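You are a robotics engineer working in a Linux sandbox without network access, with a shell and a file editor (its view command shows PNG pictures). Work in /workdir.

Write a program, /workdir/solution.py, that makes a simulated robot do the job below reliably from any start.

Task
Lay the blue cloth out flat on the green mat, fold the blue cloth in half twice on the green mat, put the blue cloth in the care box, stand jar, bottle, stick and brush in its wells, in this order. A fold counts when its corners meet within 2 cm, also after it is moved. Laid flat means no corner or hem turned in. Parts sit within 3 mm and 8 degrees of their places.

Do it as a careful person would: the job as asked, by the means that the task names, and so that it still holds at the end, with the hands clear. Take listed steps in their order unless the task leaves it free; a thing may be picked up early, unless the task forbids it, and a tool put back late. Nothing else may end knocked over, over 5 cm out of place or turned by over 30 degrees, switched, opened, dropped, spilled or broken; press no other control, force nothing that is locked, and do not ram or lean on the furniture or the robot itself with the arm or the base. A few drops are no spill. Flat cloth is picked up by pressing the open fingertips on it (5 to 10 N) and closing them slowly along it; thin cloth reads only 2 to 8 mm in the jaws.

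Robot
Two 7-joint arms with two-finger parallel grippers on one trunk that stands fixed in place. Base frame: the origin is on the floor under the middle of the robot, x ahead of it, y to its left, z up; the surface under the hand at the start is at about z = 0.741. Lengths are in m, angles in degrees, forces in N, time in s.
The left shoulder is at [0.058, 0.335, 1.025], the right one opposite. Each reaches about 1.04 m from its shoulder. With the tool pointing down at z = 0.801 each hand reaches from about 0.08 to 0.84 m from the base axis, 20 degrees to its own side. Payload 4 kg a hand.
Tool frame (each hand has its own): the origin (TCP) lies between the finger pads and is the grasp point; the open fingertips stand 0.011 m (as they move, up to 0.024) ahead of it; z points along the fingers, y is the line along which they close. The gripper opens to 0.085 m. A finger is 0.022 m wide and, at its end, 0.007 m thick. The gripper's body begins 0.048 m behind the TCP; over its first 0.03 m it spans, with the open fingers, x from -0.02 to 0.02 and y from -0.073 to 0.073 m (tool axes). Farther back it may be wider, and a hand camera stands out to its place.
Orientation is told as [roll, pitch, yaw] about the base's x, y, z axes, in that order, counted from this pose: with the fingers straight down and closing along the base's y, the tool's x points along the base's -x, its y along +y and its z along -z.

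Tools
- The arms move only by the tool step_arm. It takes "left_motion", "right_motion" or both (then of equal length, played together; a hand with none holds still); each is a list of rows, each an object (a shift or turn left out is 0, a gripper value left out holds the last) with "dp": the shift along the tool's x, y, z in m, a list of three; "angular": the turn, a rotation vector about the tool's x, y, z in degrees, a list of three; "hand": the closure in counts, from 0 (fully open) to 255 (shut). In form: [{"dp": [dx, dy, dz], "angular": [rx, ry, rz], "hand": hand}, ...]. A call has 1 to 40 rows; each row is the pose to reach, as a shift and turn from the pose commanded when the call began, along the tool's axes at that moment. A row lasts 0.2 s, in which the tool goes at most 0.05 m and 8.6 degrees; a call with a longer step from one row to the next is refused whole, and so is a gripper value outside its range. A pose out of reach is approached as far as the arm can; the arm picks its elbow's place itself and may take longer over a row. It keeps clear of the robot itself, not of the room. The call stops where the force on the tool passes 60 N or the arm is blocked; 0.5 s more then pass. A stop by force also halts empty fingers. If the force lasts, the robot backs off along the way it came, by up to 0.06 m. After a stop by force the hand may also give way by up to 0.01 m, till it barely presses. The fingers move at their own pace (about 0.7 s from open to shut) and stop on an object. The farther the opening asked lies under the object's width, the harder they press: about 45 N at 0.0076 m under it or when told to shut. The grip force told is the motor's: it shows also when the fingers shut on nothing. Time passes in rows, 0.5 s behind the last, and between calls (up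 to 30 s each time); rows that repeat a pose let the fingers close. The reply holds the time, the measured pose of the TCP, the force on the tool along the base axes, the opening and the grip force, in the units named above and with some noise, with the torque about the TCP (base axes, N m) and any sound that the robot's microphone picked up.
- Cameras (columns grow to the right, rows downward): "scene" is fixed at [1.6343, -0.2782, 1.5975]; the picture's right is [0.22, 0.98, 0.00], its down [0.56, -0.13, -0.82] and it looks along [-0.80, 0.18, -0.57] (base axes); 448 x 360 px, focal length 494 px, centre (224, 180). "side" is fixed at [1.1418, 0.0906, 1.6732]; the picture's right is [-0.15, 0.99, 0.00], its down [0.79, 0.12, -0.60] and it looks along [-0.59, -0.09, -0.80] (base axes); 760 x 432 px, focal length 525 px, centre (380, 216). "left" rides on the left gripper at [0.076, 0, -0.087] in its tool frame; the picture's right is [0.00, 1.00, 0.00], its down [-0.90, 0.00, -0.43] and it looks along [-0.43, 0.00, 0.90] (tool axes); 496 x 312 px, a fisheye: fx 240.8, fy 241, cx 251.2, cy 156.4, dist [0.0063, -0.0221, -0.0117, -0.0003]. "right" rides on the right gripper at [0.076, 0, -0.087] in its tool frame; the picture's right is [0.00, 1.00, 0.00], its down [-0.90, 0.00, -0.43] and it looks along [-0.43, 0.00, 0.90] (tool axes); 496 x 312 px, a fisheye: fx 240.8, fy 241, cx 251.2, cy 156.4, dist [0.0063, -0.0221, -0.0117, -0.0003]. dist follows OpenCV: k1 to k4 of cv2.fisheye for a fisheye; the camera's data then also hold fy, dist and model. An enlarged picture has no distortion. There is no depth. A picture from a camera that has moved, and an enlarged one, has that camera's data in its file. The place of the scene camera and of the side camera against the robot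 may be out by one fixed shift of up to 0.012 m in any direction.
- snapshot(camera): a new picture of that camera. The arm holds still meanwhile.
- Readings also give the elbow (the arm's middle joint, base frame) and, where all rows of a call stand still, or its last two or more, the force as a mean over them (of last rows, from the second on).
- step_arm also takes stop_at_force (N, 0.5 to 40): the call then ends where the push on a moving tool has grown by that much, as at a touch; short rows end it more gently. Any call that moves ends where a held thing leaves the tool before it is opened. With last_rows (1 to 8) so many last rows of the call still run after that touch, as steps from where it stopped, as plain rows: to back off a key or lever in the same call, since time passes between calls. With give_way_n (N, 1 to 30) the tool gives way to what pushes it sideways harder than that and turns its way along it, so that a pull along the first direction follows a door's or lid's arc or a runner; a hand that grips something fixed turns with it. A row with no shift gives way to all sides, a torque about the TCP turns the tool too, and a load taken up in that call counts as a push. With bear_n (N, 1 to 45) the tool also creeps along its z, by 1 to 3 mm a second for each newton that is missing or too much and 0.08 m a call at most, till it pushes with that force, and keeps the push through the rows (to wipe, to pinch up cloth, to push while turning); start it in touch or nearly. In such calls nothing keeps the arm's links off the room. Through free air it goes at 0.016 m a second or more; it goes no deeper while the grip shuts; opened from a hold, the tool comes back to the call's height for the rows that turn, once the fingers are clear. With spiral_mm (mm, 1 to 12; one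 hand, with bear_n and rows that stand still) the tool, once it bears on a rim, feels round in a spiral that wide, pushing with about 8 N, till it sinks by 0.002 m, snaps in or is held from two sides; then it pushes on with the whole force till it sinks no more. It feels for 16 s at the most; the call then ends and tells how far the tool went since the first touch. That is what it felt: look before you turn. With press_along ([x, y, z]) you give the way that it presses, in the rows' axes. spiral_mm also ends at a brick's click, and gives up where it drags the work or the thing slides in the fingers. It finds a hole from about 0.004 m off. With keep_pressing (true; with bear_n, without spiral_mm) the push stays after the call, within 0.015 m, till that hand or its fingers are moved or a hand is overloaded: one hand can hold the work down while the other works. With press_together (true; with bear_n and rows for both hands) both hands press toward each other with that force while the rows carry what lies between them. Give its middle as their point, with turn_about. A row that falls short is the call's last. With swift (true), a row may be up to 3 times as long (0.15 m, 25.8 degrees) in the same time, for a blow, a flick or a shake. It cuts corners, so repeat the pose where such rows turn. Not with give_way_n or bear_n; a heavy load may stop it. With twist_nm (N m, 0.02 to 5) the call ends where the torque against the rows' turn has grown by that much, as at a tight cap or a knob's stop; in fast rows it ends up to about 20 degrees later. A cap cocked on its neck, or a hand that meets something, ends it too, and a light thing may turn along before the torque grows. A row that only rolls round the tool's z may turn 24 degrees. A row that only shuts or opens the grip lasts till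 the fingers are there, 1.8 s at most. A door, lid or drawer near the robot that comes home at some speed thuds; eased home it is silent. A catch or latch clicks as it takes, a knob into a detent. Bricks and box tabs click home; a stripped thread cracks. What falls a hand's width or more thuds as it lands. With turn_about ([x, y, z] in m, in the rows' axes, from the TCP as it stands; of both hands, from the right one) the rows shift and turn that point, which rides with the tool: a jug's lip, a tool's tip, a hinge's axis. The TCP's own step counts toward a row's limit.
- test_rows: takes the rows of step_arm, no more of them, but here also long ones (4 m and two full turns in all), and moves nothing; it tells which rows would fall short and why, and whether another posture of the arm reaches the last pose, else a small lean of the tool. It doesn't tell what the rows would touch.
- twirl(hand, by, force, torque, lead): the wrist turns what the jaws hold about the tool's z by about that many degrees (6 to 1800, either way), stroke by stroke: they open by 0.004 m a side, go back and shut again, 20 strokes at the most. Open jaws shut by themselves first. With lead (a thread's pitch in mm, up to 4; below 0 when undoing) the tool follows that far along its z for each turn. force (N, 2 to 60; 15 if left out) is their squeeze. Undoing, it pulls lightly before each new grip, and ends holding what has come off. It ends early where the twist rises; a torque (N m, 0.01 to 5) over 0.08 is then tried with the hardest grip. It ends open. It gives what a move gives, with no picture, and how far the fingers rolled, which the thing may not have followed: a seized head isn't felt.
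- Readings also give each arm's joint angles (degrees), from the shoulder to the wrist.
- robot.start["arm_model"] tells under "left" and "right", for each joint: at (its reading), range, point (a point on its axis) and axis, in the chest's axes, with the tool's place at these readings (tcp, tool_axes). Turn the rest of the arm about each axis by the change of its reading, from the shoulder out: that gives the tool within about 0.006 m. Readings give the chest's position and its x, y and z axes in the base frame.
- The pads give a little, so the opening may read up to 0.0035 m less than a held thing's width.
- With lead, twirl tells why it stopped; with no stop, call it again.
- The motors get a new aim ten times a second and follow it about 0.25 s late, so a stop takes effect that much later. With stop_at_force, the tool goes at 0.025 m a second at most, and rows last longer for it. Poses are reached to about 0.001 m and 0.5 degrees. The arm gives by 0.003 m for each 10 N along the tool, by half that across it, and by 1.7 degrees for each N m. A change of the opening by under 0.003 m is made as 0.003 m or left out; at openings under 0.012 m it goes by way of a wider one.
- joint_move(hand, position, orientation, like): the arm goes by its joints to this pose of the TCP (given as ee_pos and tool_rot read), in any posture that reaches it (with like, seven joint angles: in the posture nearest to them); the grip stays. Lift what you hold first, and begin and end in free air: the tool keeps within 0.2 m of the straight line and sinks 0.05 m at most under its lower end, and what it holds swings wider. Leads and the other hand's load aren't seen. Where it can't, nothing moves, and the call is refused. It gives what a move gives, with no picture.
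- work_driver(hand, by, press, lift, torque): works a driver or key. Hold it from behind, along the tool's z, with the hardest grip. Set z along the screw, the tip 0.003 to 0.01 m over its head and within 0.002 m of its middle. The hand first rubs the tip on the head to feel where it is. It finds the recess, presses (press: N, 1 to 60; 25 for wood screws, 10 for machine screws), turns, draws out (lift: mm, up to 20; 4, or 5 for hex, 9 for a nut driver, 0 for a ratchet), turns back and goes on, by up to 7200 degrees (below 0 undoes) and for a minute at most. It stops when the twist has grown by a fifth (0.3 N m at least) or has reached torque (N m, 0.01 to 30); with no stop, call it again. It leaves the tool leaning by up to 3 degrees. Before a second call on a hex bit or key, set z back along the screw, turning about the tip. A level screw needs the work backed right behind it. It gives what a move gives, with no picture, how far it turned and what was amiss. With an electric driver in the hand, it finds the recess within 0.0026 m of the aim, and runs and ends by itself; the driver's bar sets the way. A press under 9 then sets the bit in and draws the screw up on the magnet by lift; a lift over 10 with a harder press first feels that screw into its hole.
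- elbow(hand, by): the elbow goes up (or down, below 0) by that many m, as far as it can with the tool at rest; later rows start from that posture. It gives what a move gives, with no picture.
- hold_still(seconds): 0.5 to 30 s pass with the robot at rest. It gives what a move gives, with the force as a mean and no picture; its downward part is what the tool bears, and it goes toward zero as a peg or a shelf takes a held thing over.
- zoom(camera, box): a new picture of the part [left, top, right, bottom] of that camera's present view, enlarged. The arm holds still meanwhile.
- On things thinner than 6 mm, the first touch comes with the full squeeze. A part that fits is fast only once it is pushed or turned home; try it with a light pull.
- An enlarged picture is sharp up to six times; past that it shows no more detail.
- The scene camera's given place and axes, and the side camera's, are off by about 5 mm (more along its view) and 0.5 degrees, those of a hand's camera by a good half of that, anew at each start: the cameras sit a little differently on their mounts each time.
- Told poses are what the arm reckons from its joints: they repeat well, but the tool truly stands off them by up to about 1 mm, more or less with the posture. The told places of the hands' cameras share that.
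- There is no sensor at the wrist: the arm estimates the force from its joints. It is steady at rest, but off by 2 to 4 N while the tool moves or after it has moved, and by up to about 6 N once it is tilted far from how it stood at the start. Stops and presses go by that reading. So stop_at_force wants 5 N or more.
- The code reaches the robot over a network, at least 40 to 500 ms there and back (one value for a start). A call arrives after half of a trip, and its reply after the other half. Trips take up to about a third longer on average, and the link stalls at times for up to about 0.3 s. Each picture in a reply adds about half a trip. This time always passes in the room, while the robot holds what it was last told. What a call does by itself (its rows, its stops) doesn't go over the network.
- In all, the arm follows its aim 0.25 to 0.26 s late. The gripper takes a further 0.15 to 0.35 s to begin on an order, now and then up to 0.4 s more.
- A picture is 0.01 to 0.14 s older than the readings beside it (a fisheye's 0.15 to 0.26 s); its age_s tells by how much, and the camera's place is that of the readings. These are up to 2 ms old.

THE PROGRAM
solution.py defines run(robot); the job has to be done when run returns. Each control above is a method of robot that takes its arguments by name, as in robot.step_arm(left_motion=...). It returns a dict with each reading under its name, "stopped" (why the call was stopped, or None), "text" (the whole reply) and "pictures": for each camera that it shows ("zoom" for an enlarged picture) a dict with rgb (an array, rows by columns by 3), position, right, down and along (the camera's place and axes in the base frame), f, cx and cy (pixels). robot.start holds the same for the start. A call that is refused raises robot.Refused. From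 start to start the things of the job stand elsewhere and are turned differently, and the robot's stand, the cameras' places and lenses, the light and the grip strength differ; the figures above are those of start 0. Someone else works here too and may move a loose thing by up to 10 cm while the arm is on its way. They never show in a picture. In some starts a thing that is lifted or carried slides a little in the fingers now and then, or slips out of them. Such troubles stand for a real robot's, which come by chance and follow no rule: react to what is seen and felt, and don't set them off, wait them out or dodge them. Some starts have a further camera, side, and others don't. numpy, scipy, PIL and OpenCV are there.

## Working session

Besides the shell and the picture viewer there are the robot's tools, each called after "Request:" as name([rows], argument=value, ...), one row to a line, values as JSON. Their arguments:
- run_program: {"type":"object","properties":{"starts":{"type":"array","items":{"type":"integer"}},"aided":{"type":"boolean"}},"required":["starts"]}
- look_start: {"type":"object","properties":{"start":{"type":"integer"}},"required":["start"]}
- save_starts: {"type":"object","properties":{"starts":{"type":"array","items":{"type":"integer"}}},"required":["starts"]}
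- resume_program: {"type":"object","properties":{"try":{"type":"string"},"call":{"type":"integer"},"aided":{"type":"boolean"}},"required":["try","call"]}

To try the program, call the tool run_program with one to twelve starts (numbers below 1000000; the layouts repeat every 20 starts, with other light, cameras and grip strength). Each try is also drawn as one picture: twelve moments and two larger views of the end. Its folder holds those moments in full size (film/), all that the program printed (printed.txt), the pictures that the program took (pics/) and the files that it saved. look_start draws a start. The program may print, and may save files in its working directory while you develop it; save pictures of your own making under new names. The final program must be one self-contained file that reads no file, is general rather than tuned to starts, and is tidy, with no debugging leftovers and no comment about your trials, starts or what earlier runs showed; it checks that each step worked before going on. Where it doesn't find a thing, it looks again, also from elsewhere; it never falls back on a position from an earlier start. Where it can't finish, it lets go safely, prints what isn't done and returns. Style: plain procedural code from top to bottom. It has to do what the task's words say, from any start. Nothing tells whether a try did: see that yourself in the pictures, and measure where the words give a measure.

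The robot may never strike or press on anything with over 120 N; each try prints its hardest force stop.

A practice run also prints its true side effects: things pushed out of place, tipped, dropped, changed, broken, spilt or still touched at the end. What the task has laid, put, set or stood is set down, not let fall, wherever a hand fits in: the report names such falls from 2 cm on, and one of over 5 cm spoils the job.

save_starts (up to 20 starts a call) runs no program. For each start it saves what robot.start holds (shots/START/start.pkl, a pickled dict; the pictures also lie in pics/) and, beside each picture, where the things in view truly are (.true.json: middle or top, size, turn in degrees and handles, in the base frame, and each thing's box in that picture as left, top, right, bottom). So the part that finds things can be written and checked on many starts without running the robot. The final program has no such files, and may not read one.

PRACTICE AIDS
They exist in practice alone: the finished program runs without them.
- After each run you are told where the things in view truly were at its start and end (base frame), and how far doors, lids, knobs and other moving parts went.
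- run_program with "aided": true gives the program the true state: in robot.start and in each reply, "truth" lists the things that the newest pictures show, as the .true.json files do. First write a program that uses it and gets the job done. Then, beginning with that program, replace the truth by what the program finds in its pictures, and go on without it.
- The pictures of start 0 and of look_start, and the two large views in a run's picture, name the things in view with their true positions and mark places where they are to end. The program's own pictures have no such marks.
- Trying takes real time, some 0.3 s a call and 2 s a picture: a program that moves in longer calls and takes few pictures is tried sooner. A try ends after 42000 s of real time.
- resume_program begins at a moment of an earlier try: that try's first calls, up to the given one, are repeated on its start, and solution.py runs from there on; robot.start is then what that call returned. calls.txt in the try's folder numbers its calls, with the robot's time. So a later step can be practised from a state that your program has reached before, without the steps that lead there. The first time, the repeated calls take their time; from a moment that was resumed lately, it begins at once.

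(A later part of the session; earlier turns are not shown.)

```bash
    """Draw one end of a hem across the mat with the right hand, then take its other end with the left one."""
    travel({LEFT: rest_pose(LEFT)})
    if not pinch({RIGHT: corner_pose(RIGHT, cloth, first)}):
        return False
    target = state['mat'] + [0.03, -0.15]
    goal = second + along(target - second) * min(norm(target - second), HEM + 0.12)
    turn = np.clip(wrap(angle(second - goal) - angle(second - first)), -45, 45)
    go(RIGHT, reaching(RIGHT, above(goal, 0.025), bearing(RIGHT, goal) + turn), speed=0.12)
    side = np.sign(wrap(angle(second - first) - angle(cloth['middle'] - first)))
    state['cloth'] = goal + 0.19 * along(second - goal)
    cloth = look_at_cloth(LEFT)
    q = corner_pose(LEFT, cloth, other_end(cloth, goal, side))
    return holding(RIGHT) and apart({LEFT: q, RIGHT: pose(RIGHT)}) and pinch({LEFT: q})


def shake_out(cloth, hem):
    """Hang the cloth from both ends of a hem and lay it down away from the robot."""
    ends = min((hem[[0, -1]], hem[[-1, 0]]), key=lambda pair: sum(
        norm(end - shoulder(hand)[:2]) ** 4 for hand, end in zip(HANDS, pair)))
    poses = {hand: corner_pose(hand, cloth, end) for hand, end in zip(HANDS, ends)}
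    together = apart(poses) and norm(cloth['middle'] - state['mat']) < 0.17
    if not (pinch(poses) if together else draw_out(cloth, ends[1], ends[0])):
        return False
    hold, spot = grasp(), on_mat([0.58, 0], 0.025)
    length, foot = HEM - 0.035, spot - [HEM / 2, 0]
    state['cloth'] = spot
    return (swing(hold, [np.clip(hold['middle'][0], spot[0] - 0.05, spot[0] + 0.1), spot[1]], 0.22, 90)
            and tauten(hold, HEM - 0.04)
            and carry(hold, (hold['middle'], length + 0.06, 0), (foot - [0.07, 0], length + 0.03, 0), settle=3)
            and lay(hold, foot, unit(0), length, 0.015))


def stroke_out(hold):
    """Free the held hem: tip the hands so that only their near fingers bear on it, open them and draw it out."""
    middle, tip = hold['middle'] + [0.012, 0], 14
    carry(hold, (middle, 0.005, (-12, 0)), (middle, 0.004, (tip, 0)), speed=0.05)
    press(HANDS, 5)
    widths = np.r_[np.linspace(0.013, 0.05, 6), [0.05] * 7]
    rise = np.r_[0, widths[:-1]] / 2 * np.sin(np.radians(tip))
    drawn = np.interp(range(len(widths)), [5, 11], [0, 1])
    knead(widths, {hand: np.c_[-0.04 * drawn, 0.003 * SIGN[hand] * drawn, rise] for hand in HANDS}, 5)


def lay_flat(poses):
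    """Hang the cloth from a hem, lay it down toward the robot and stroke that hem out."""
    if not pinch(poses):
        return False
    hold, spot = grasp(), on_mat([0.58, 0], 0.025)
    length, foot = HEM - 0.045, spot + [HEM / 2 + 0.015, 0]
    state['cloth'] = spot
    if not (swing(hold, spot, 0.22, 90) and tauten(hold, HEM - 0.028)
            and carry(hold, (spot + [0.1, 0], length + 0.045, 0), (foot + [0.06, 0], length + 0.025, 0), settle=3)
            and lay(hold, foot, unit(180), length, 0.022, lean=-12)):
        return False
    peek('laid', above(hold['middle']), 0.2, 'side')
    stroke_out(hold)
    return True


def roughness(cloth):
    """How far the cloth is from lying as a flat square; up to 1 it does."""
    _, sides, gaps, strays = flaws(cloth)
    return max(gaps.max() / 0.0115, strays.max() / 0.0075, (1 - sides.min() / sides.max()) / 0.052)


def spread_cloth():
    """Hang the cloth from its best hem and lay it down, again and again till it lies flat on the mat."""
    misses = 0
    for attempt in range(DEV['passes']):
        cloth = look_at_cloth()
        peek('cloth', cloth)
        if roughness(cloth) <= 1 + 0.04 * attempt and np.abs(cloth['outline'] - state['mat']).max() < state['mat size']:
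            return cloth
        near = norm(cloth['middle'] - state['mat']) < 0.17
        choices = [(score, hem, hem_poses(cloth, hem) if near else None) for score, hem in hems(cloth)[:5]]
        choices.sort(key=lambda choice: -choice[0] - 0.2 * bool(choice[2]))
        score, hem, poses = choices[misses // 2 % len(choices)]
        peek('say', 'hem', score, bool(poses), angle(hem[0] - hem[-1]), misses)
        if misses % 2 and not near:
            worked = haul(cloth, hem)
        elif poses and not misses % 2:
            worked = lay_flat(poses)
        else:
            worked = shake_out(cloth, hem)
        let_go()
        misses = 0 if worked else misses + 1
    raise Trouble('the cloth could not be laid flat')
E
cat > src/f_fold.py <<'E'

# ---------------------------------------------------------------- folding

def facing(cloth):
    """The cloth's corners: near right, far right, far left, near left."""
    corners = quadrangle(cloth)[0]
    return np.roll(corners, -np.argmin(corners.sum(1)), 0)


def slip_off():
    """Open the leaning fingers a little and draw them off the crease toward the robot."""
    set_grip(HANDS, 0.022)
    move({hand: [reaching(hand, pose(hand)[:3] + shift, pose(hand)[3], pose(hand)[4:] * share)
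                 for shift, share in (([-0.035, 0, 0.02], 1), ([-0.04, 0, 0.08], 0.5))] for hand in HANDS}, speed=0.1)


def fold_once(cloth):
    """Lift the flat cloth by its middle line and lay it down double, with the crease toward the robot."""
    corners = facing(cloth)
    ends = {LEFT: corners[2:].mean(0), RIGHT: corners[:2].mean(0)}
    line = angle(ends[LEFT] - ends[RIGHT])
    if not pinch({hand: touch_pose(hand, ends[hand] + 0.002 * unit(line - 90) - SIGN[hand] * 0.017 * unit(line),
                                   line - 90 + 90 * SIGN[hand]) for hand in HANDS}):
        return False
    hold = grasp()
    half = np.mean([norm(corners[1] - corners[0]), norm(corners[2] - corners[3])]) / 2
    spot = on_mat([0.58, -0.08], [0.11, 0.035])
    foot, length = spot + [half / 2, 0], half - PINCH / 2
    state['cloth'] = spot
    if not (carry(hold, (hold['middle'], length + 0.03, 0)) and swing(hold, foot + [0.03, 0], length + 0.025, 90)
            and lay(hold, foot, unit(180), length, 0.015, lean=32)):
        return False
    slip_off()
    return True


def fold_twice(cloth):
    """Lift the doubled cloth by both ends of its short middle line and lay it down in four layers."""
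    corners = facing(cloth)
    line = angle(corners[2] - corners[1] + corners[3] - corners[0]) - 90
    out, aside = unit(line), DEV['offset'] * unit(line + 90)
    crease, hem = corners[[0, 3]].mean(0) + aside, corners[1:3].mean(0) + aside
    travel({RIGHT: rest_pose(RIGHT)})
    if not nip(LEFT, crease, out, DEV['depth'], line + 90):
        return False
    go(LEFT, shifted(pose(LEFT), 0, 0, 0.008), np.r_[above(pose(LEFT), 0.015), pose(LEFT)[3], 35 * out], speed=0.05)
    peek('nipped', above(hem), 0.14)
    if not nip(RIGHT, hem, -out, DEV['depth'], line + 90):
        return False
    hold = grasp()
    hold['seats'][LEFT][2] = -35
    half = np.mean([norm(corners[2] - corners[1]), norm(corners[3] - corners[0])]) / 2
    spot = on_mat([0.57, -0.08], 0.11)
    foot, length = spot + [half / 2, 0], half - 0.005
    state['cloth'] = spot
    if not carry(hold, (hold['middle'], 0.05, 0), speed=0.08):
        return False
    peek('say', 'lifted', *[(reading(hand, 'grip_width'), reading(hand, 'grip_force')) for hand in HANDS])
    peek('lifted', above(hem, 0.03), 0.12)
    if not (carry(hold, (hold['middle'], length + 0.035, 0), speed=0.1)
            and swing(hold, foot + [0.03, 0], length + 0.03, 90)):
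        return False
    peek('hang', above(foot, 0.1), 0.13)
    for hand in HANDS:
        hold['seats'][hand][2] = -SIGN[hand] * 22
    if not (carry(hold, (foot + [0.025, 0], length + 0.02, 0)) and lay(hold, foot, unit(180), length, 0.018, lean=30)):
        return False
    peek('laid', above(spot), 0.13)
    slip_off()
    return True


def stow_cloth(cloth):
    """Take the folded cloth by the middle of its last crease and lay it in the box."""
    corners = facing(cloth)
    crease = corners[[0, 3]].mean(0)
    inward = along(corners[1:3].mean(0) - crease)
    length = norm(corners[1:3].mean(0) - crease) - 0.04
    if not nip(RIGHT, crease, inward, 0.04, angle(inward) - 90):
        return False
    hold = grasp([RIGHT], angle(inward) + 90)
    start, (middle, out) = hold['middle'], compartment()
    if not (carry(hold, (start + 0.015 * inward, 0.06, 0), (start + 0.06 * inward, 0.12, 0),
                  (start + 0.09 * inward, 0.18, 0), speed=0.1)
            and swing(hold, middle + (length - 0.04) * out, 0.185, angle(out) + 90)):
        return False
    peek('say', 'stow', reading(RIGHT, 'grip_width'))
    peek('hang', above(hold['middle'], 0.12), 0.14)
    note_wells(snapshot(RIGHT), middle - 0.14 * out, 0.2)
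    middle, out = compartment()
    hold['line'] = angle(out) + 90
    profile = ((length, 0.18), (length - 0.005, length + 0.02), (length - 0.025, length - 0.012),
               (0.4 * length, 0.55 * length), (0.015, 0.03), (0, 0.004))
    carry(hold, *[(middle + (back - 0.04) * out, BOX_FLOOR + z, 0) for back, z in profile], speed=0.08)
    widths = np.r_[np.linspace(0.013, 0.032, 4), 0.032, 0.032]
    step({RIGHT: [shifted(pose(RIGHT), *(-0.4 * w * out)) for w in np.r_[0, widths[:-1]]]}, {RIGHT: widths})
    lift([RIGHT], 0.08)
    state['cloth'] = middle
    return True
E
python3 - <<'E'
s=open('/workdir/src/g_discs.py').read()
s=s.replace('''    score -= ndimage.maximum_filter(view.sum(-1) == 0, int(2 * radius / CELL) + 6)
''','''    if not foot:
        ground = plan(pic, places)
        ground = green(ground) | (norm(tints(ground)[..., :2] - 0.42) < 0.3)
        score -= 2 * np.maximum(0.4 - ring(ground.astype(np.float32), width / 2 + 0.01).mean(0), 0)
    score -= ndimage.maximum_filter(view.sum(-1) == 0, int(2 * radius / CELL) + 3)
''').replace("    _, height, radius, tint = THINGS[name]","    width, height, radius, tint = THINGS[name]")
s=s.replace('''    return best_place(places, score, 0.15)''','''    return best_place(places, score, 0.2)''').replace("return best_place(places, score, 0.12)","return best_place(places, score, 0.25)")
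open('/workdir/src/g_discs.py','w').write(s)
E
cat > src/h_box.py <<'E'

# ---------------------------------------------------------------- the box

def look_round(hint, attempt):
    """Picture of a part of the table, and its middle: first the one round the hint, then others, then all askew."""
    patches = [state['mat'] + [ahead, aside] for ahead in (-0.04, 0.2) for aside in (-0.33, 0, 0.33)]
    patch = sorted(patches, key=lambda place: norm(place - hint))[attempt % len(patches)]
    hand, other = HANDS if patch[1] > state['mat'][1] - 0.1 else HANDS[::-1]
    heading = bearing(hand, patch) + SIGN[hand] * 50 * (attempt // len(patches))
    travel({hand: look_pose(hand, above(patch), 0.42, heading), other: rest_pose(other)}, settle=1)
    return close_up(hand, above(patch), 0.27), patch


def note_wells(pic, centre, half):
    """Take down where the picture shows the wells, if it shows their whole row."""
    wells = {name: find_well(pic, name, centre, half) for name in WELLS}
    if any(place is None for place in wells.values()):
        return False
    gaps = np.diff(list(wells.values()), axis=0)
    if np.abs(norm(gaps) - 0.05).max() > 0.015 or norm(gaps.sum(0)) < 0.99 * norm(gaps).sum():
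        return False
    state['wells'] = wells
    return True


def compartment():
    """The middle of the cloth's compartment, and the direction in which it lies from the wells."""
    first, last = state['wells']['jar'], state['wells']['brush']
    row = along(first - last)
    return (first + last) / 2 + 0.006 * row - 0.14 * square_to(row), -square_to(row)


def refine_mount(views):
    """Correct the right camera's mount and the table's height till the wells of all these views coincide."""
    seen = []
    for pic in views:
        for k, (name, place) in enumerate(state['wells'].items()):
            place = find_well(pic, name, place, 0.03)
            if place is not None:
                place = centred(pic, place, WELLS[name], WELL_TOP)
                seen.append((pic, k, WELLS[name], rim_rays(pic, place, WELLS[name], WELL_TOP)))
    if len(seen) < 9:
        return False
    spread = np.r_[[0.002] * 3, [0.004] * 3, 0.002, 0.0003]

    def misfit(x):
        parts = [x[:8] / spread]
        for pic, k, radius, rays in seen:
            rays = Rotation.from_rotvec(pic['axes'] @ x[3:6]).apply(rays)
            points = fall_on(pic['position'] + pic['axes'] @ x[:3], rays, state['table'] + WELL_TOP + x[6])
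            parts.append(0.4 * np.arcsinh((norm(points - x[8 + 2 * k:10 + 2 * k]) - radius - x[7]) / 0.0002))
        return np.concatenate(parts)

    x = least_squares(misfit, np.r_[np.zeros(8), np.ravel(list(state['wells'].values()))], x_scale=0.001).x
    peek('say', 'refined', len(seen), x[:8], float(np.median(np.abs(misfit(x)))), x[8:] - np.tile(state['mat'], 4))
    state['mount'][RIGHT] = state['mount'][RIGHT] + x[:6]
    state['table'] += x[6]
    state['wells'] = dict(zip(WELLS, x[8:].reshape(-1, 2)))
    return True


def survey_box():
    """Find the box and look at its wells from three sides."""
    for attempt in range(12):
        if note_wells(*look_round(state['mat'] - [0, 0.3], attempt), 0.25):
            middle, views = state['wells']['bottle'], []
            for heading in (-70, 10, 90):
                travel({RIGHT: reaching(RIGHT, above(middle, 0.085), heading)}, grip={RIGHT: FULL}, settle=2, height=0.085)
                views.append(close_up(RIGHT, above(middle, WELL_TOP), 0.3))
            if note_wells(views[0], middle, 0.2) and refine_mount(views):
                return
    raise Trouble('the box was not found')
E
cat > src/i_things.py <<'E'

# ---------------------------------------------------------------- standing the things in their wells

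HOLD = 0.031            # fingertips above the foot of a thing
LEEWAY = 0.016          # opening beyond a thing's width


def note_things(pic, centre, half):
    """Take down where the picture shows the things that are not in their wells yet; tells which it shows."""
    found = {}
    for name in THINGS:
        place = None if name in state['done'] else find_top(pic, name, centre, half)
        if place is not None and all(norm(place - other) > 0.02 for other in found.values()):
            found[name] = place
    state['things'].update(found)
    return found


def neighbours(name):
    """Place and radius of the other things that still stand about."""
    return [(place, THINGS[other][0] / 2) for other, place in state['things'].items()
            if other != name and other not in state['done']]


def hold_pose(hand, name, place, heading, lean=0, foot=0.0):
    """Pose that holds the thing standing at this place."""
    q = make_pose(hand, above(place, foot + HOLD + 0.012), heading, lean * unit(heading))
    return backed(q, tips_ahead(THINGS[name][0]) - TIP - 0.012)


def way_to_hold(hand, name, goal):
    """Heading and lean that reach both the thing and its goal and leave the fingers most room; None if none do."""
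    place, best, choice = state['things'][name], -np.inf, None
    for heading in bearing(hand, place) + np.arange(-90, 91, 10):
        leans = [lean for lean in sorted(range(-39, 40, 3), key=abs)
                 if all(within_reach(hand, hold_pose(hand, name, p, heading, lean)) for p in (place, goal))]
        if leans:
            axes, extent = np.array([unit(heading), unit(heading + 90)]), [0.014, (THINGS[name][0] + LEEWAY) / 2 + 0.02]
            room = min([norm(np.maximum(np.abs(axes @ (p - place)) - extent, 0)) - r for p, r in neighbours(name)] + [0.02])
            merit = room - 0.0005 * abs(leans[0]) - 0.00002 * abs(heading - bearing(hand, place))
            if merit > best:
                best, choice = merit, (heading, leans[0])
    return choice


def reach_over(name, relay):
    """Bring an open hand over the thing: the right one if it stands free near the relay place, else the left one.

    Tells the hand and the heading and lean with which to take hold, or None if the thing is nowhere to be seen.
    """
    width, height, radius, _ = THINGS[name]
    hint, searches = state['things'].get(name, state['mat'] + [0, 0.3]), 0
    for _ in range(16):
        if name not in state['things']:
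            note_things(*look_round(hint, searches), 0.25)
            searches += 1
            continue
        place = state['things'][name]
        free = all(norm(p - place) > 0.08 for p, _ in neighbours(name))
        upright = free and within_reach(RIGHT, hold_pose(RIGHT, name, place, 0, foot=0.08))
        hand, other = HANDS[::-1] if place[1] < relay[1] + 0.1 and upright or place[1] < -0.2 else HANDS
        way = (0, 0) if hand == RIGHT and upright else way_to_hold(hand, name, relay)
        if way is None:
            return None
        hover = raised(hand, hold_pose(hand, name, place, *way), 0.075)
        travel({hand: hover, other: rest_pose(other)}, grip={hand: width + LEEWAY}, settle=2, height=0.13)
        pic = close_up(hand, above(place, height), 0.3)
        if name not in note_things(pic, place, 0.16):
            del state['things'][name]
        elif norm(state['things'][name] - place) < 0.012:
            state['things'][name] = centred(pic, state['things'][name], radius, height)
            return hand, *way
    return None


def has(hand, name):
    return abs(reading(hand, 'grip_width') - THINGS[name][0]) < 0.005


def take(hand, name, q):
    """Come down round the thing and shut the fingers on it; tells whether they have it."""
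    go(hand, raised(hand, q, THINGS[name][1] - HOLD + 0.008), speed=0.1)
    if not go(hand, q, speed=0.05, stop_at_force=8):
        return False
    set_grip([hand], 0)
    peek('say', 'take', hand, name, reading(hand, 'grip_width'), reading(hand, 'grip_force'), off_truth(name, q))
    return has(hand, name)


def release(hand, name):
    set_grip([hand], THINGS[name][0] + 0.01)
    lift([hand], 0.065)


def stand(hand, name, q, height):
    """Carry the thing at this height to where the pose stands it, and feel it down."""
    go(hand, raised(hand, pose(hand), state['table'] + HOLD + height - pose(hand)[2]), raised(hand, q, height),
       shifted(q, 0, 0, 0.014), speed=0.15)
    if has(hand, name):
        go(hand, shifted(q, 0, 0, -0.0015), speed=0.015, stop_at_force=6)
        state['things'][name] = q[:2]


def distance_to_path(point, start, end):
    share = np.clip((point - start) @ (end - start) / max(norm(end - start) ** 2, 1e-9), 0, 1)
    return norm(start + share * (end - start) - point)


def seat(name):
    """Feel the held thing down into the well under it; tells whether it went in."""
    q = hold_pose(RIGHT, name, state['wells'][name], pose(RIGHT)[3], foot=BOX_FLOOR)
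    depth = WELL_TOP - BOX_FLOOR
    go(RIGHT, shifted(q, 0, 0, depth + 0.016), speed=0.1, settle=2)
    go(RIGHT, shifted(q, 0, 0, depth + 0.01), speed=0.03, settle=1)
    peek('say', 'aim', name, pose(RIGHT)[:2] - q[:2], pose(RIGHT)[4:], off_truth(name, q), well_error(name))
    go(RIGHT, shifted(q, 0, 0, -0.0015), speed=0.012, stop_at_force=6)
    peek('say', 'down', pose(RIGHT)[:3] - q[:3], reading(RIGHT, 'contact_force'))
    if has(RIGHT, name) and pose(RIGHT)[2] > q[2] + depth - 0.008:
        reply = step({RIGHT: [pose(RIGHT)] * 2}, bear_n=8, spiral_mm=3)
        peek('say', 'spiral', pose(RIGHT)[:3] - q[:3], reply['stopped'], reply['text'][-300:])
    return has(RIGHT, name) and pose(RIGHT)[2] < q[2] + depth - 0.008


def put_in_well(name, relay):
    """Centre the held thing by a second, crosswise grip, bring it beside its well, look, and put it in."""
    out = compartment()[1]
    q = hold_pose(RIGHT, name, state['things'][name], angle(out) + 90)
    set_grip([RIGHT], THINGS[name][0] + 0.01)
    go(RIGHT, q, spin=80, speed=0.1, settle=1)
    set_grip([RIGHT], 0)
    if not has(RIGHT, name):
        return
    height = BOX_WALL + 0.018
    go(RIGHT, shifted(q, 0, 0, height), speed=0.12)
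    for attempt in range(4):
        well = state['wells'][name]
        go(RIGHT, *[hold_pose(RIGHT, name, place, q[3], foot=height) for place in (
            np.r_[well[0] + 0.06, min(pose(RIGHT)[1], state['wells']['jar'][1] + 0.08)], well + 0.06 * out)],
           speed=0.18, settle=2)
        if not has(RIGHT, name):
            return
        pic = close_up(RIGHT, above(well, WELL_TOP), 0.3)
        place = find_well(pic, name, well, 0.15)
        if place is None:
            break
        place = centred(pic, place, WELLS[name], WELL_TOP)
        state['wells'] = {other: p + place - well for other, p in state['wells'].items()}
        if norm(place - well) < 0.02:
            if seat(name):
                return
            go(RIGHT, hold_pose(RIGHT, name, pose(RIGHT), q[3], foot=height), speed=0.08)
            if attempt:
                break
    if has(RIGHT, name):
        stand(RIGHT, name, hold_pose(RIGHT, name, relay, q[3], foot=0.001), 0.095)


def in_well(name):
    """Whether the right hand, from over the well, sees the thing stand in it."""
    well = state['wells'][name]
    go(RIGHT, hold_pose(RIGHT, name, well, pose(RIGHT)[3], foot=0.085), grip=0.06, settle=1)
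    place = find_top(close_up(RIGHT, above(well, 0.05), 0.06), name, well, 0.04, BOX_FLOOR)
    peek('say', 'in well', name, None if place is None else place - well, off_truth(name, well))
    return place is not None and norm(place - well) < 0.006


def stand_in_well(name):
    """Pass the thing from the left hand to the right one by way of the mat, and put it in its well."""
    relay = DEV.get('relay', on_mat([0.48, -0.05], 0.15))
    for _ in range(8):
        way = reach_over(name, relay)
        if way is None:
            break
        hand, heading, lean = way
        place = state['things'][name]
        if not take(hand, name, hold_pose(hand, name, place, heading, lean)):
            release(hand, name)
        elif way != (RIGHT, 0, 0):
            blocked = any(distance_to_path(p, place, relay) < 0.075 for p, _ in neighbours(name))
            stand(hand, name, hold_pose(hand, name, relay, heading, lean, 0.001), 0.09 if blocked else 0.035)
            release(hand, name)
        else:
            put_in_well(name, relay)
            release(hand, name)
            if norm(pose(RIGHT)[:2] - state['wells'][name]) < 0.01 and in_well(name):
                state['done'].append(name)
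                return
    raise Trouble(f'the {name} could not be stood in its well')
E
cat >> dev/wrap.py <<'E'
NAMES={'jar':'polish jar','bottle':'dip bottle','stick':'rouge stick','brush':'dusting brush'}
def off_truth(name,q):
    t=truth(NAMES[name]); return None if t is None else (np.round((np.array(t['centre'][:2])-q[:2])*1000,1).tolist(),t['foot_top_z'][0],t['tilt'])
def well_error(name):
    t=truth('care box')
    return None if t is None else np.round((state['wells'][name]-t['top'][:2]-[-0.14,dict(jar=.07,bottle=.0116,stick=-.0382,brush=-.0828)[name]])*1000,1).tolist()
E
cat dev/fake.py; python3 tmp/dt.py
```

```text
# kinematic stand-in: python3 dev/fake.py [layout] ; runs solution.py against a drawn table
import sys,pickle,json,os,numpy as np,cv2
from scipy.spatial.transform import Rotation as Rot
sys.path.insert(0,'/workdir'); os.chdir('/workdir/tmp')
import solution as S
K=int(sys.argv[1]) if len(sys.argv)>1 else 0
st=pickle.load(open(f'/workdir/shots/{K}/start.pkl','rb')); T={t['name']:t for t in json.load(open(f'/workdir/shots/{K}/pics/000_scene.true.json'))['things']}
mat=np.array(T['green mat']['top'][:2]); D=np.diag([-1.,1,-1])
def rect(c,a,b,deg=0):
    e=S.unit(deg); n=S.square_to(e); return np.array([c+e*a*i+n*b*j for i,j in((-1,-1),(1,-1),(1,1),(-1,1))])
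class Fake:
    class Refused(Exception): pass
    def __init__(s):
        s.start=dict(st,truth=list(T.values())); s.t=0
        s.p={h:np.array(st[h+'_ee_pos']) for h in S.HANDS}; s.R={h:Rot.from_euler('xyz',st[h+'_tool_rot'],degrees=True).as_matrix()@D for h in S.HANDS}
        s.head={h:180*round((S.angle(s.p[h][:2]-[.058,.335*S.SIGN[h]])-S.SIGN[h]*(8+st[h+'_joint angles'][6]))/180) for h in S.HANDS}; s.w={h:0.085 for h in S.HANDS}; s.n=0
        c=np.array(T['blue cloth']['own_corners'])[:,:2]; s.poly=np.array([c[3],c[3]+[0.08,-0.03],c[3]+[0.16,-0.01],c[2],c[0]+[0.03,0.04],c[0],c[1]])
    def reply(s,stopped=None):
        r={'time':round(s.t,1),'stopped':stopped,'text':'','truth':list(T.values())}
        for h in S.HANDS:
            r[h+'_ee_pos']=s.p[h].tolist(); r[h+'_tool_rot']=Rot.from_matrix(s.R[h]@D).as_euler('xyz',degrees=True).tolist(); r[h+'_grip_width']=s.w[h]; r[h+'_grip_force']=30.; r[h+'_contact_force']=[0,0,0]; r[h+'_torque']=[0,0,0]
            r[h+'_joint angles']=[0]*6+[S.SIGN[h]*(S.bearing(h,s.p[h])-s.head[h])-8]
        return r
    def step_arm(s,**kw):
        s.n+=1; k=3 if kw.get('swift') else 1; ns=set(); who=[]; fr=sys._getframe(1)
        while fr: who.append(fr.f_code.co_name); fr=fr.f_back
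        for h in S.HANDS:
            rows=kw.get(h+'_motion')
            if not rows: continue
            json.dumps(rows); ns.add(len(rows)); p0,R0=s.p[h],s.R[h]; warn=None
            for i,row in enumerate(rows):
                p=p0+R0@row.get('dp',[0,0,0]); R=R0@Rot.from_rotvec(row.get('angular',[0,0,0]),degrees=True).as_matrix()
                d=np.linalg.norm(p-s.p[h]); a=np.degrees(Rot.from_matrix(s.R[h].T@R).magnitude())
                if d>0.05*k or a>8.6*k: raise Fake.Refused(f'row {i} {d} {a} {who[:6]}')
                s.p[h],s.R[h]=p,R; z=R[:,2]; lean=S.along(z[:2])*np.degrees(np.arctan2(np.hypot(*z[:2]),-z[2]))
                s.head[h]+=S.wrap(S.angle(S.tilt(lean).T@R[:,0])-s.head[h]); w=np.linalg.norm(p-0.31*z-S.shoulder(h))
                if not 0.295<w<0.72: warn=f'stretch {w:.3f}'
                if abs(s.head[h]-S.bearing(h,p))>166: warn=f'heading {s.head[h]:.0f}'
                if 'hand' in row: s.w[h]=max(0.085*(1-row['hand']/255),s.held(h,who))
            if warn: print('  fake:',h,warn,[n for n in who[1:9] if n not in('f','call','step','move')])
        assert len(ns)==1 and max(ns)<=40; s.t+=0.2*max(ns)+0.6
        if 'lay' in who or 'stow_cloth' in who:
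            c=S.on_mat([0.58,0],0.025)
            if 'fold_once' in who: s.poly=rect(S.on_mat([0.595,-0.08],[0.11,0.035]),0.078,0.157,1)
            elif 'fold_twice' in who: s.poly=rect(S.on_mat([0.59,-0.08],0.1),0.08,0.08,0)
            elif 'stow_cloth' in who: s.poly=rect(mat+[0.005,-0.345],0.08,0.08,0)
            else: s.poly=rect(c,0.158,0.158,2)
        return s.reply()
    def held(s,h,who): return 0.002
    def hold_still(s,seconds): s.t+=seconds; return s.reply()
    def cam(s,c):
        p=dict(st['pictures'][c])
        if c in S.HANDS: R=s.R[c]; p.update(position=s.p[c]+R@S.CAMERA,right=R@[0,1,0],down=R@[-0.902,0,-0.431],along=R@[-0.431,0,0.902])
        return p
    def rays(s,p,u,v):
        x=(u-p['cx'])/p['f']; y=(v-p['cy'])/p['f']; z=np.ones_like(x)
        if p.get('model')=='fisheye':
            r=np.hypot(x,y)+1e-9; th=r
            for _ in range(5): th=r/np.polyval([*p['dist'][::-1],1],np.minimum(th,1.2)**2)
            x,y,z=x/r*np.sin(th),y/r*np.sin(th),np.cos(th)
        d=x[...,None]*p['right']+y[...,None]*p['down']+z[...,None]*p['along']; return d/np.linalg.norm(d,axis=-1,keepdims=True)
    def draw(s,p):
        tex=np.zeros((1600,1600,3),np.uint8); tex[:]=(170,130,100); px=lambda P:np.round((np.array(P)+[0.2,0.8])[:,::-1]*1000).astype(np.int32)
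        cv2.fillPoly(tex,[px(rect(mat,.21,.21))],(60,115,85)); cv2.fillPoly(tex,[px(s.poly)],(110,160,220))
        H,W=p['rgb'].shape[:2]; d=s.rays(p,*np.meshgrid(np.arange(W)*1.,np.arange(H)*1.)); P=p['position']+d*((0.741-p['position'][2])/np.minimum(d[...,2:],-1e-3))
        p['rgb']=cv2.remap(tex,((P[...,1]+0.8)*1000).astype(np.float32),((P[...,0]+0.2)*1000).astype(np.float32),1); return p
    def snapshot(s,camera): return {'pictures':{camera:s.draw(s.cam(camera))},'stopped':None}
    def zoom(s,camera,box):
        p=s.cam(camera); a=s.rays(p,np.array((box[0]+box[2])/2),np.array((box[1]+box[3])/2)); r=np.cross(p['down'],a); r/=np.linalg.norm(r)
        q=dict(rgb=np.zeros((496,496,3)),position=p['position'],along=a,right=r,down=np.cross(a,r),f=248/np.tan((box[2]-box[0])/2/p['f']),cx=248,cy=248)
        return {'pictures':{'zoom':s.draw(q)},'stopped':None}
f=Fake(); S.run(f); print('calls',f.n,'time',round(f.t))
miss 017_start11 _run_code/run brush vis True 0.35 0.062
miss 017_start19 _run_code/run brush vis True 0.48 0.008
miss 017_start19 _run_code/run brush vis True 0.25 0.343
jar 18 [0.45 0.47 0.51 0.55 0.55] [0.61 0.62 2.08 3.57 3.68]
bottle 18 [0.45 0.47 0.5  0.55 0.56] [0.44 0.73 1.91 4.37 4.89]
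stick 18 [0.48 0.5  0.53 0.54 0.55] [0.49 0.55 1.48 3.85 4.15]
brush 15 [0.28 0.29 0.36 0.46 0.46] [0.46 0.86 2.58 5.28 5.44]
wjar 18 [0.37 0.39 0.43 0.45 0.46] [0.05 0.07 1.28 2.7  2.89]
wbottle 18 [0.44 0.44 0.48 0.5  0.5 ] [0.14 0.35 1.17 2.71 3.15]
wstick 18 [0.45 0.49 0.5  0.5  0.5 ] [0.06 0.36 1.46 3.18 3.74]
wbrush 18 [0.46 0.49 0.5  0.5  0.5 ] [0.05 0.55 1.46 3.4  4.07]
25.00034236907959 144
```

```bash
cd /workdir && ls -la . src dev && wc -l src/*.py
```

```text
.:
total 92
drwxr-xr-x 10 agent agent  4096 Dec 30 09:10 .
drwxr-xr-x 22 root  root   4096 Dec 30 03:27 ..
drwxr-xr-x  2 agent agent  4096 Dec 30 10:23 __pycache__
drwxr-xr-x  2 agent agent  4096 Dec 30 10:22 dev
drwxr-xr-x  2 agent agent  4096 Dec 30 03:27 pics
drwxr-xr-x 64 agent agent  4096 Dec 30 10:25 runs
drwxr-xr-x 22 agent agent  4096 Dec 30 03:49 shots
-rw-r--r--  1 agent agent 43800 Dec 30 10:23 solution.py
drwxr-xr-x  2 agent agent  4096 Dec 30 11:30 src
drwxr-xr-x  3 agent agent  4096 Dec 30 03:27 start0
drwxr-xr-x  2 agent agent  4096 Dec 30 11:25 tmp

dev:
total 124
drwxr-xr-x  2 agent agent  4096 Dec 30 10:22 .
drwxr-xr-x 10 agent agent  4096 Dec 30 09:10 ..
-rw-r--r--  1 agent agent   859 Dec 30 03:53 e1.py
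-rw-r--r--  1 agent agent  1596 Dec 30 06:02 e10.py
-rw-r--r--  1 agent agent  1921 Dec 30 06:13 e11.py
-rw-r--r--  1 agent agent  2017 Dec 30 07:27 e12.py
-rw-r--r--  1 agent agent  1387 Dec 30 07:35 e13.py
-rw-r--r--  1 agent agent  1625 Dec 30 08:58 e14.py
-rw-r--r--  1 agent agent  1188 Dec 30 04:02 e2.py
-rw-r--r--  1 agent agent  1226 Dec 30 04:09 e3.py
-rw-r--r--  1 agent agent  2199 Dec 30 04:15 e4.py
-rw-r--r--  1 agent agent  2163 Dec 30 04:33 e5.py
-rw-r--r--  1 agent agent  2274 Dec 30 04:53 e6.py
-rw-r--r--  1 agent agent  2375 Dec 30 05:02 e7.py
-rw-r--r--  1 agent agent  1451 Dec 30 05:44 e8.py
-rw-r--r--  1 agent agent  2125 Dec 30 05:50 e9.py
-rw-r--r--  1 agent agent  5346 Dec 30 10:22 fake.py
-rw-r--r--  1 agent agent 13539 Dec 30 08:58 lib.py
-rwxr-xr-x  1 agent agent   166 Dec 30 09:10 mk.sh
-rw-r--r--  1 agent agent  1016 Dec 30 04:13 off.py
-rw-r--r--  1 agent agent  1294 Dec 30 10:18 plans.py
-rw-r--r--  1 agent agent   732 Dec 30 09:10 s1.py
-rw-r--r--  1 agent agent   608 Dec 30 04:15 show.py
-rw-r--r--  1 agent agent   588 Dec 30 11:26 srcmod.py
-rw-r--r--  1 agent agent  1584 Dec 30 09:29 u1.py
-rw-r--r--  1 agent agent   884 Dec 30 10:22 u2.py
-rw-r--r--  1 agent agent  4008 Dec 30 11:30 wrap.py

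src:
total 88
drwxr-xr-x  2 agent agent  4096 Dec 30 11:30 .
drwxr-xr-x 10 agent agent  4096 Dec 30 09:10 ..
-rw-r--r--  1 agent agent 12626 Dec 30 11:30 a_base.py
-rw-r--r--  1 agent agent  4490 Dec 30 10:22 b_survey.py
-rw-r--r--  1 agent agent  5828 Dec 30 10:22 c_outline.py
-rw-r--r--  1 agent agent  7763 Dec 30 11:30 d_handle.py
-rw-r--r--  1 agent agent  6419 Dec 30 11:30 e_spread.py
-rw-r--r--  1 agent agent  4755 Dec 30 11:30 f_fold.py
-rw-r--r--  1 agent agent  4501 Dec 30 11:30 g_discs.py
-rw-r--r--  1 agent agent  3539 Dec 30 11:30 h_box.py
-rw-r--r--  1 agent agent  8771 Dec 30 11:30 i_things.py
  337 src/a_base.py
   86 src/b_survey.py
  113 src/c_outline.py
  161 src/d_handle.py
  131 src/e_spread.py
   99 src/f_fold.py
   83 src/g_discs.py
   72 src/h_box.py
  188 src/i_things.py
 1270 total
```

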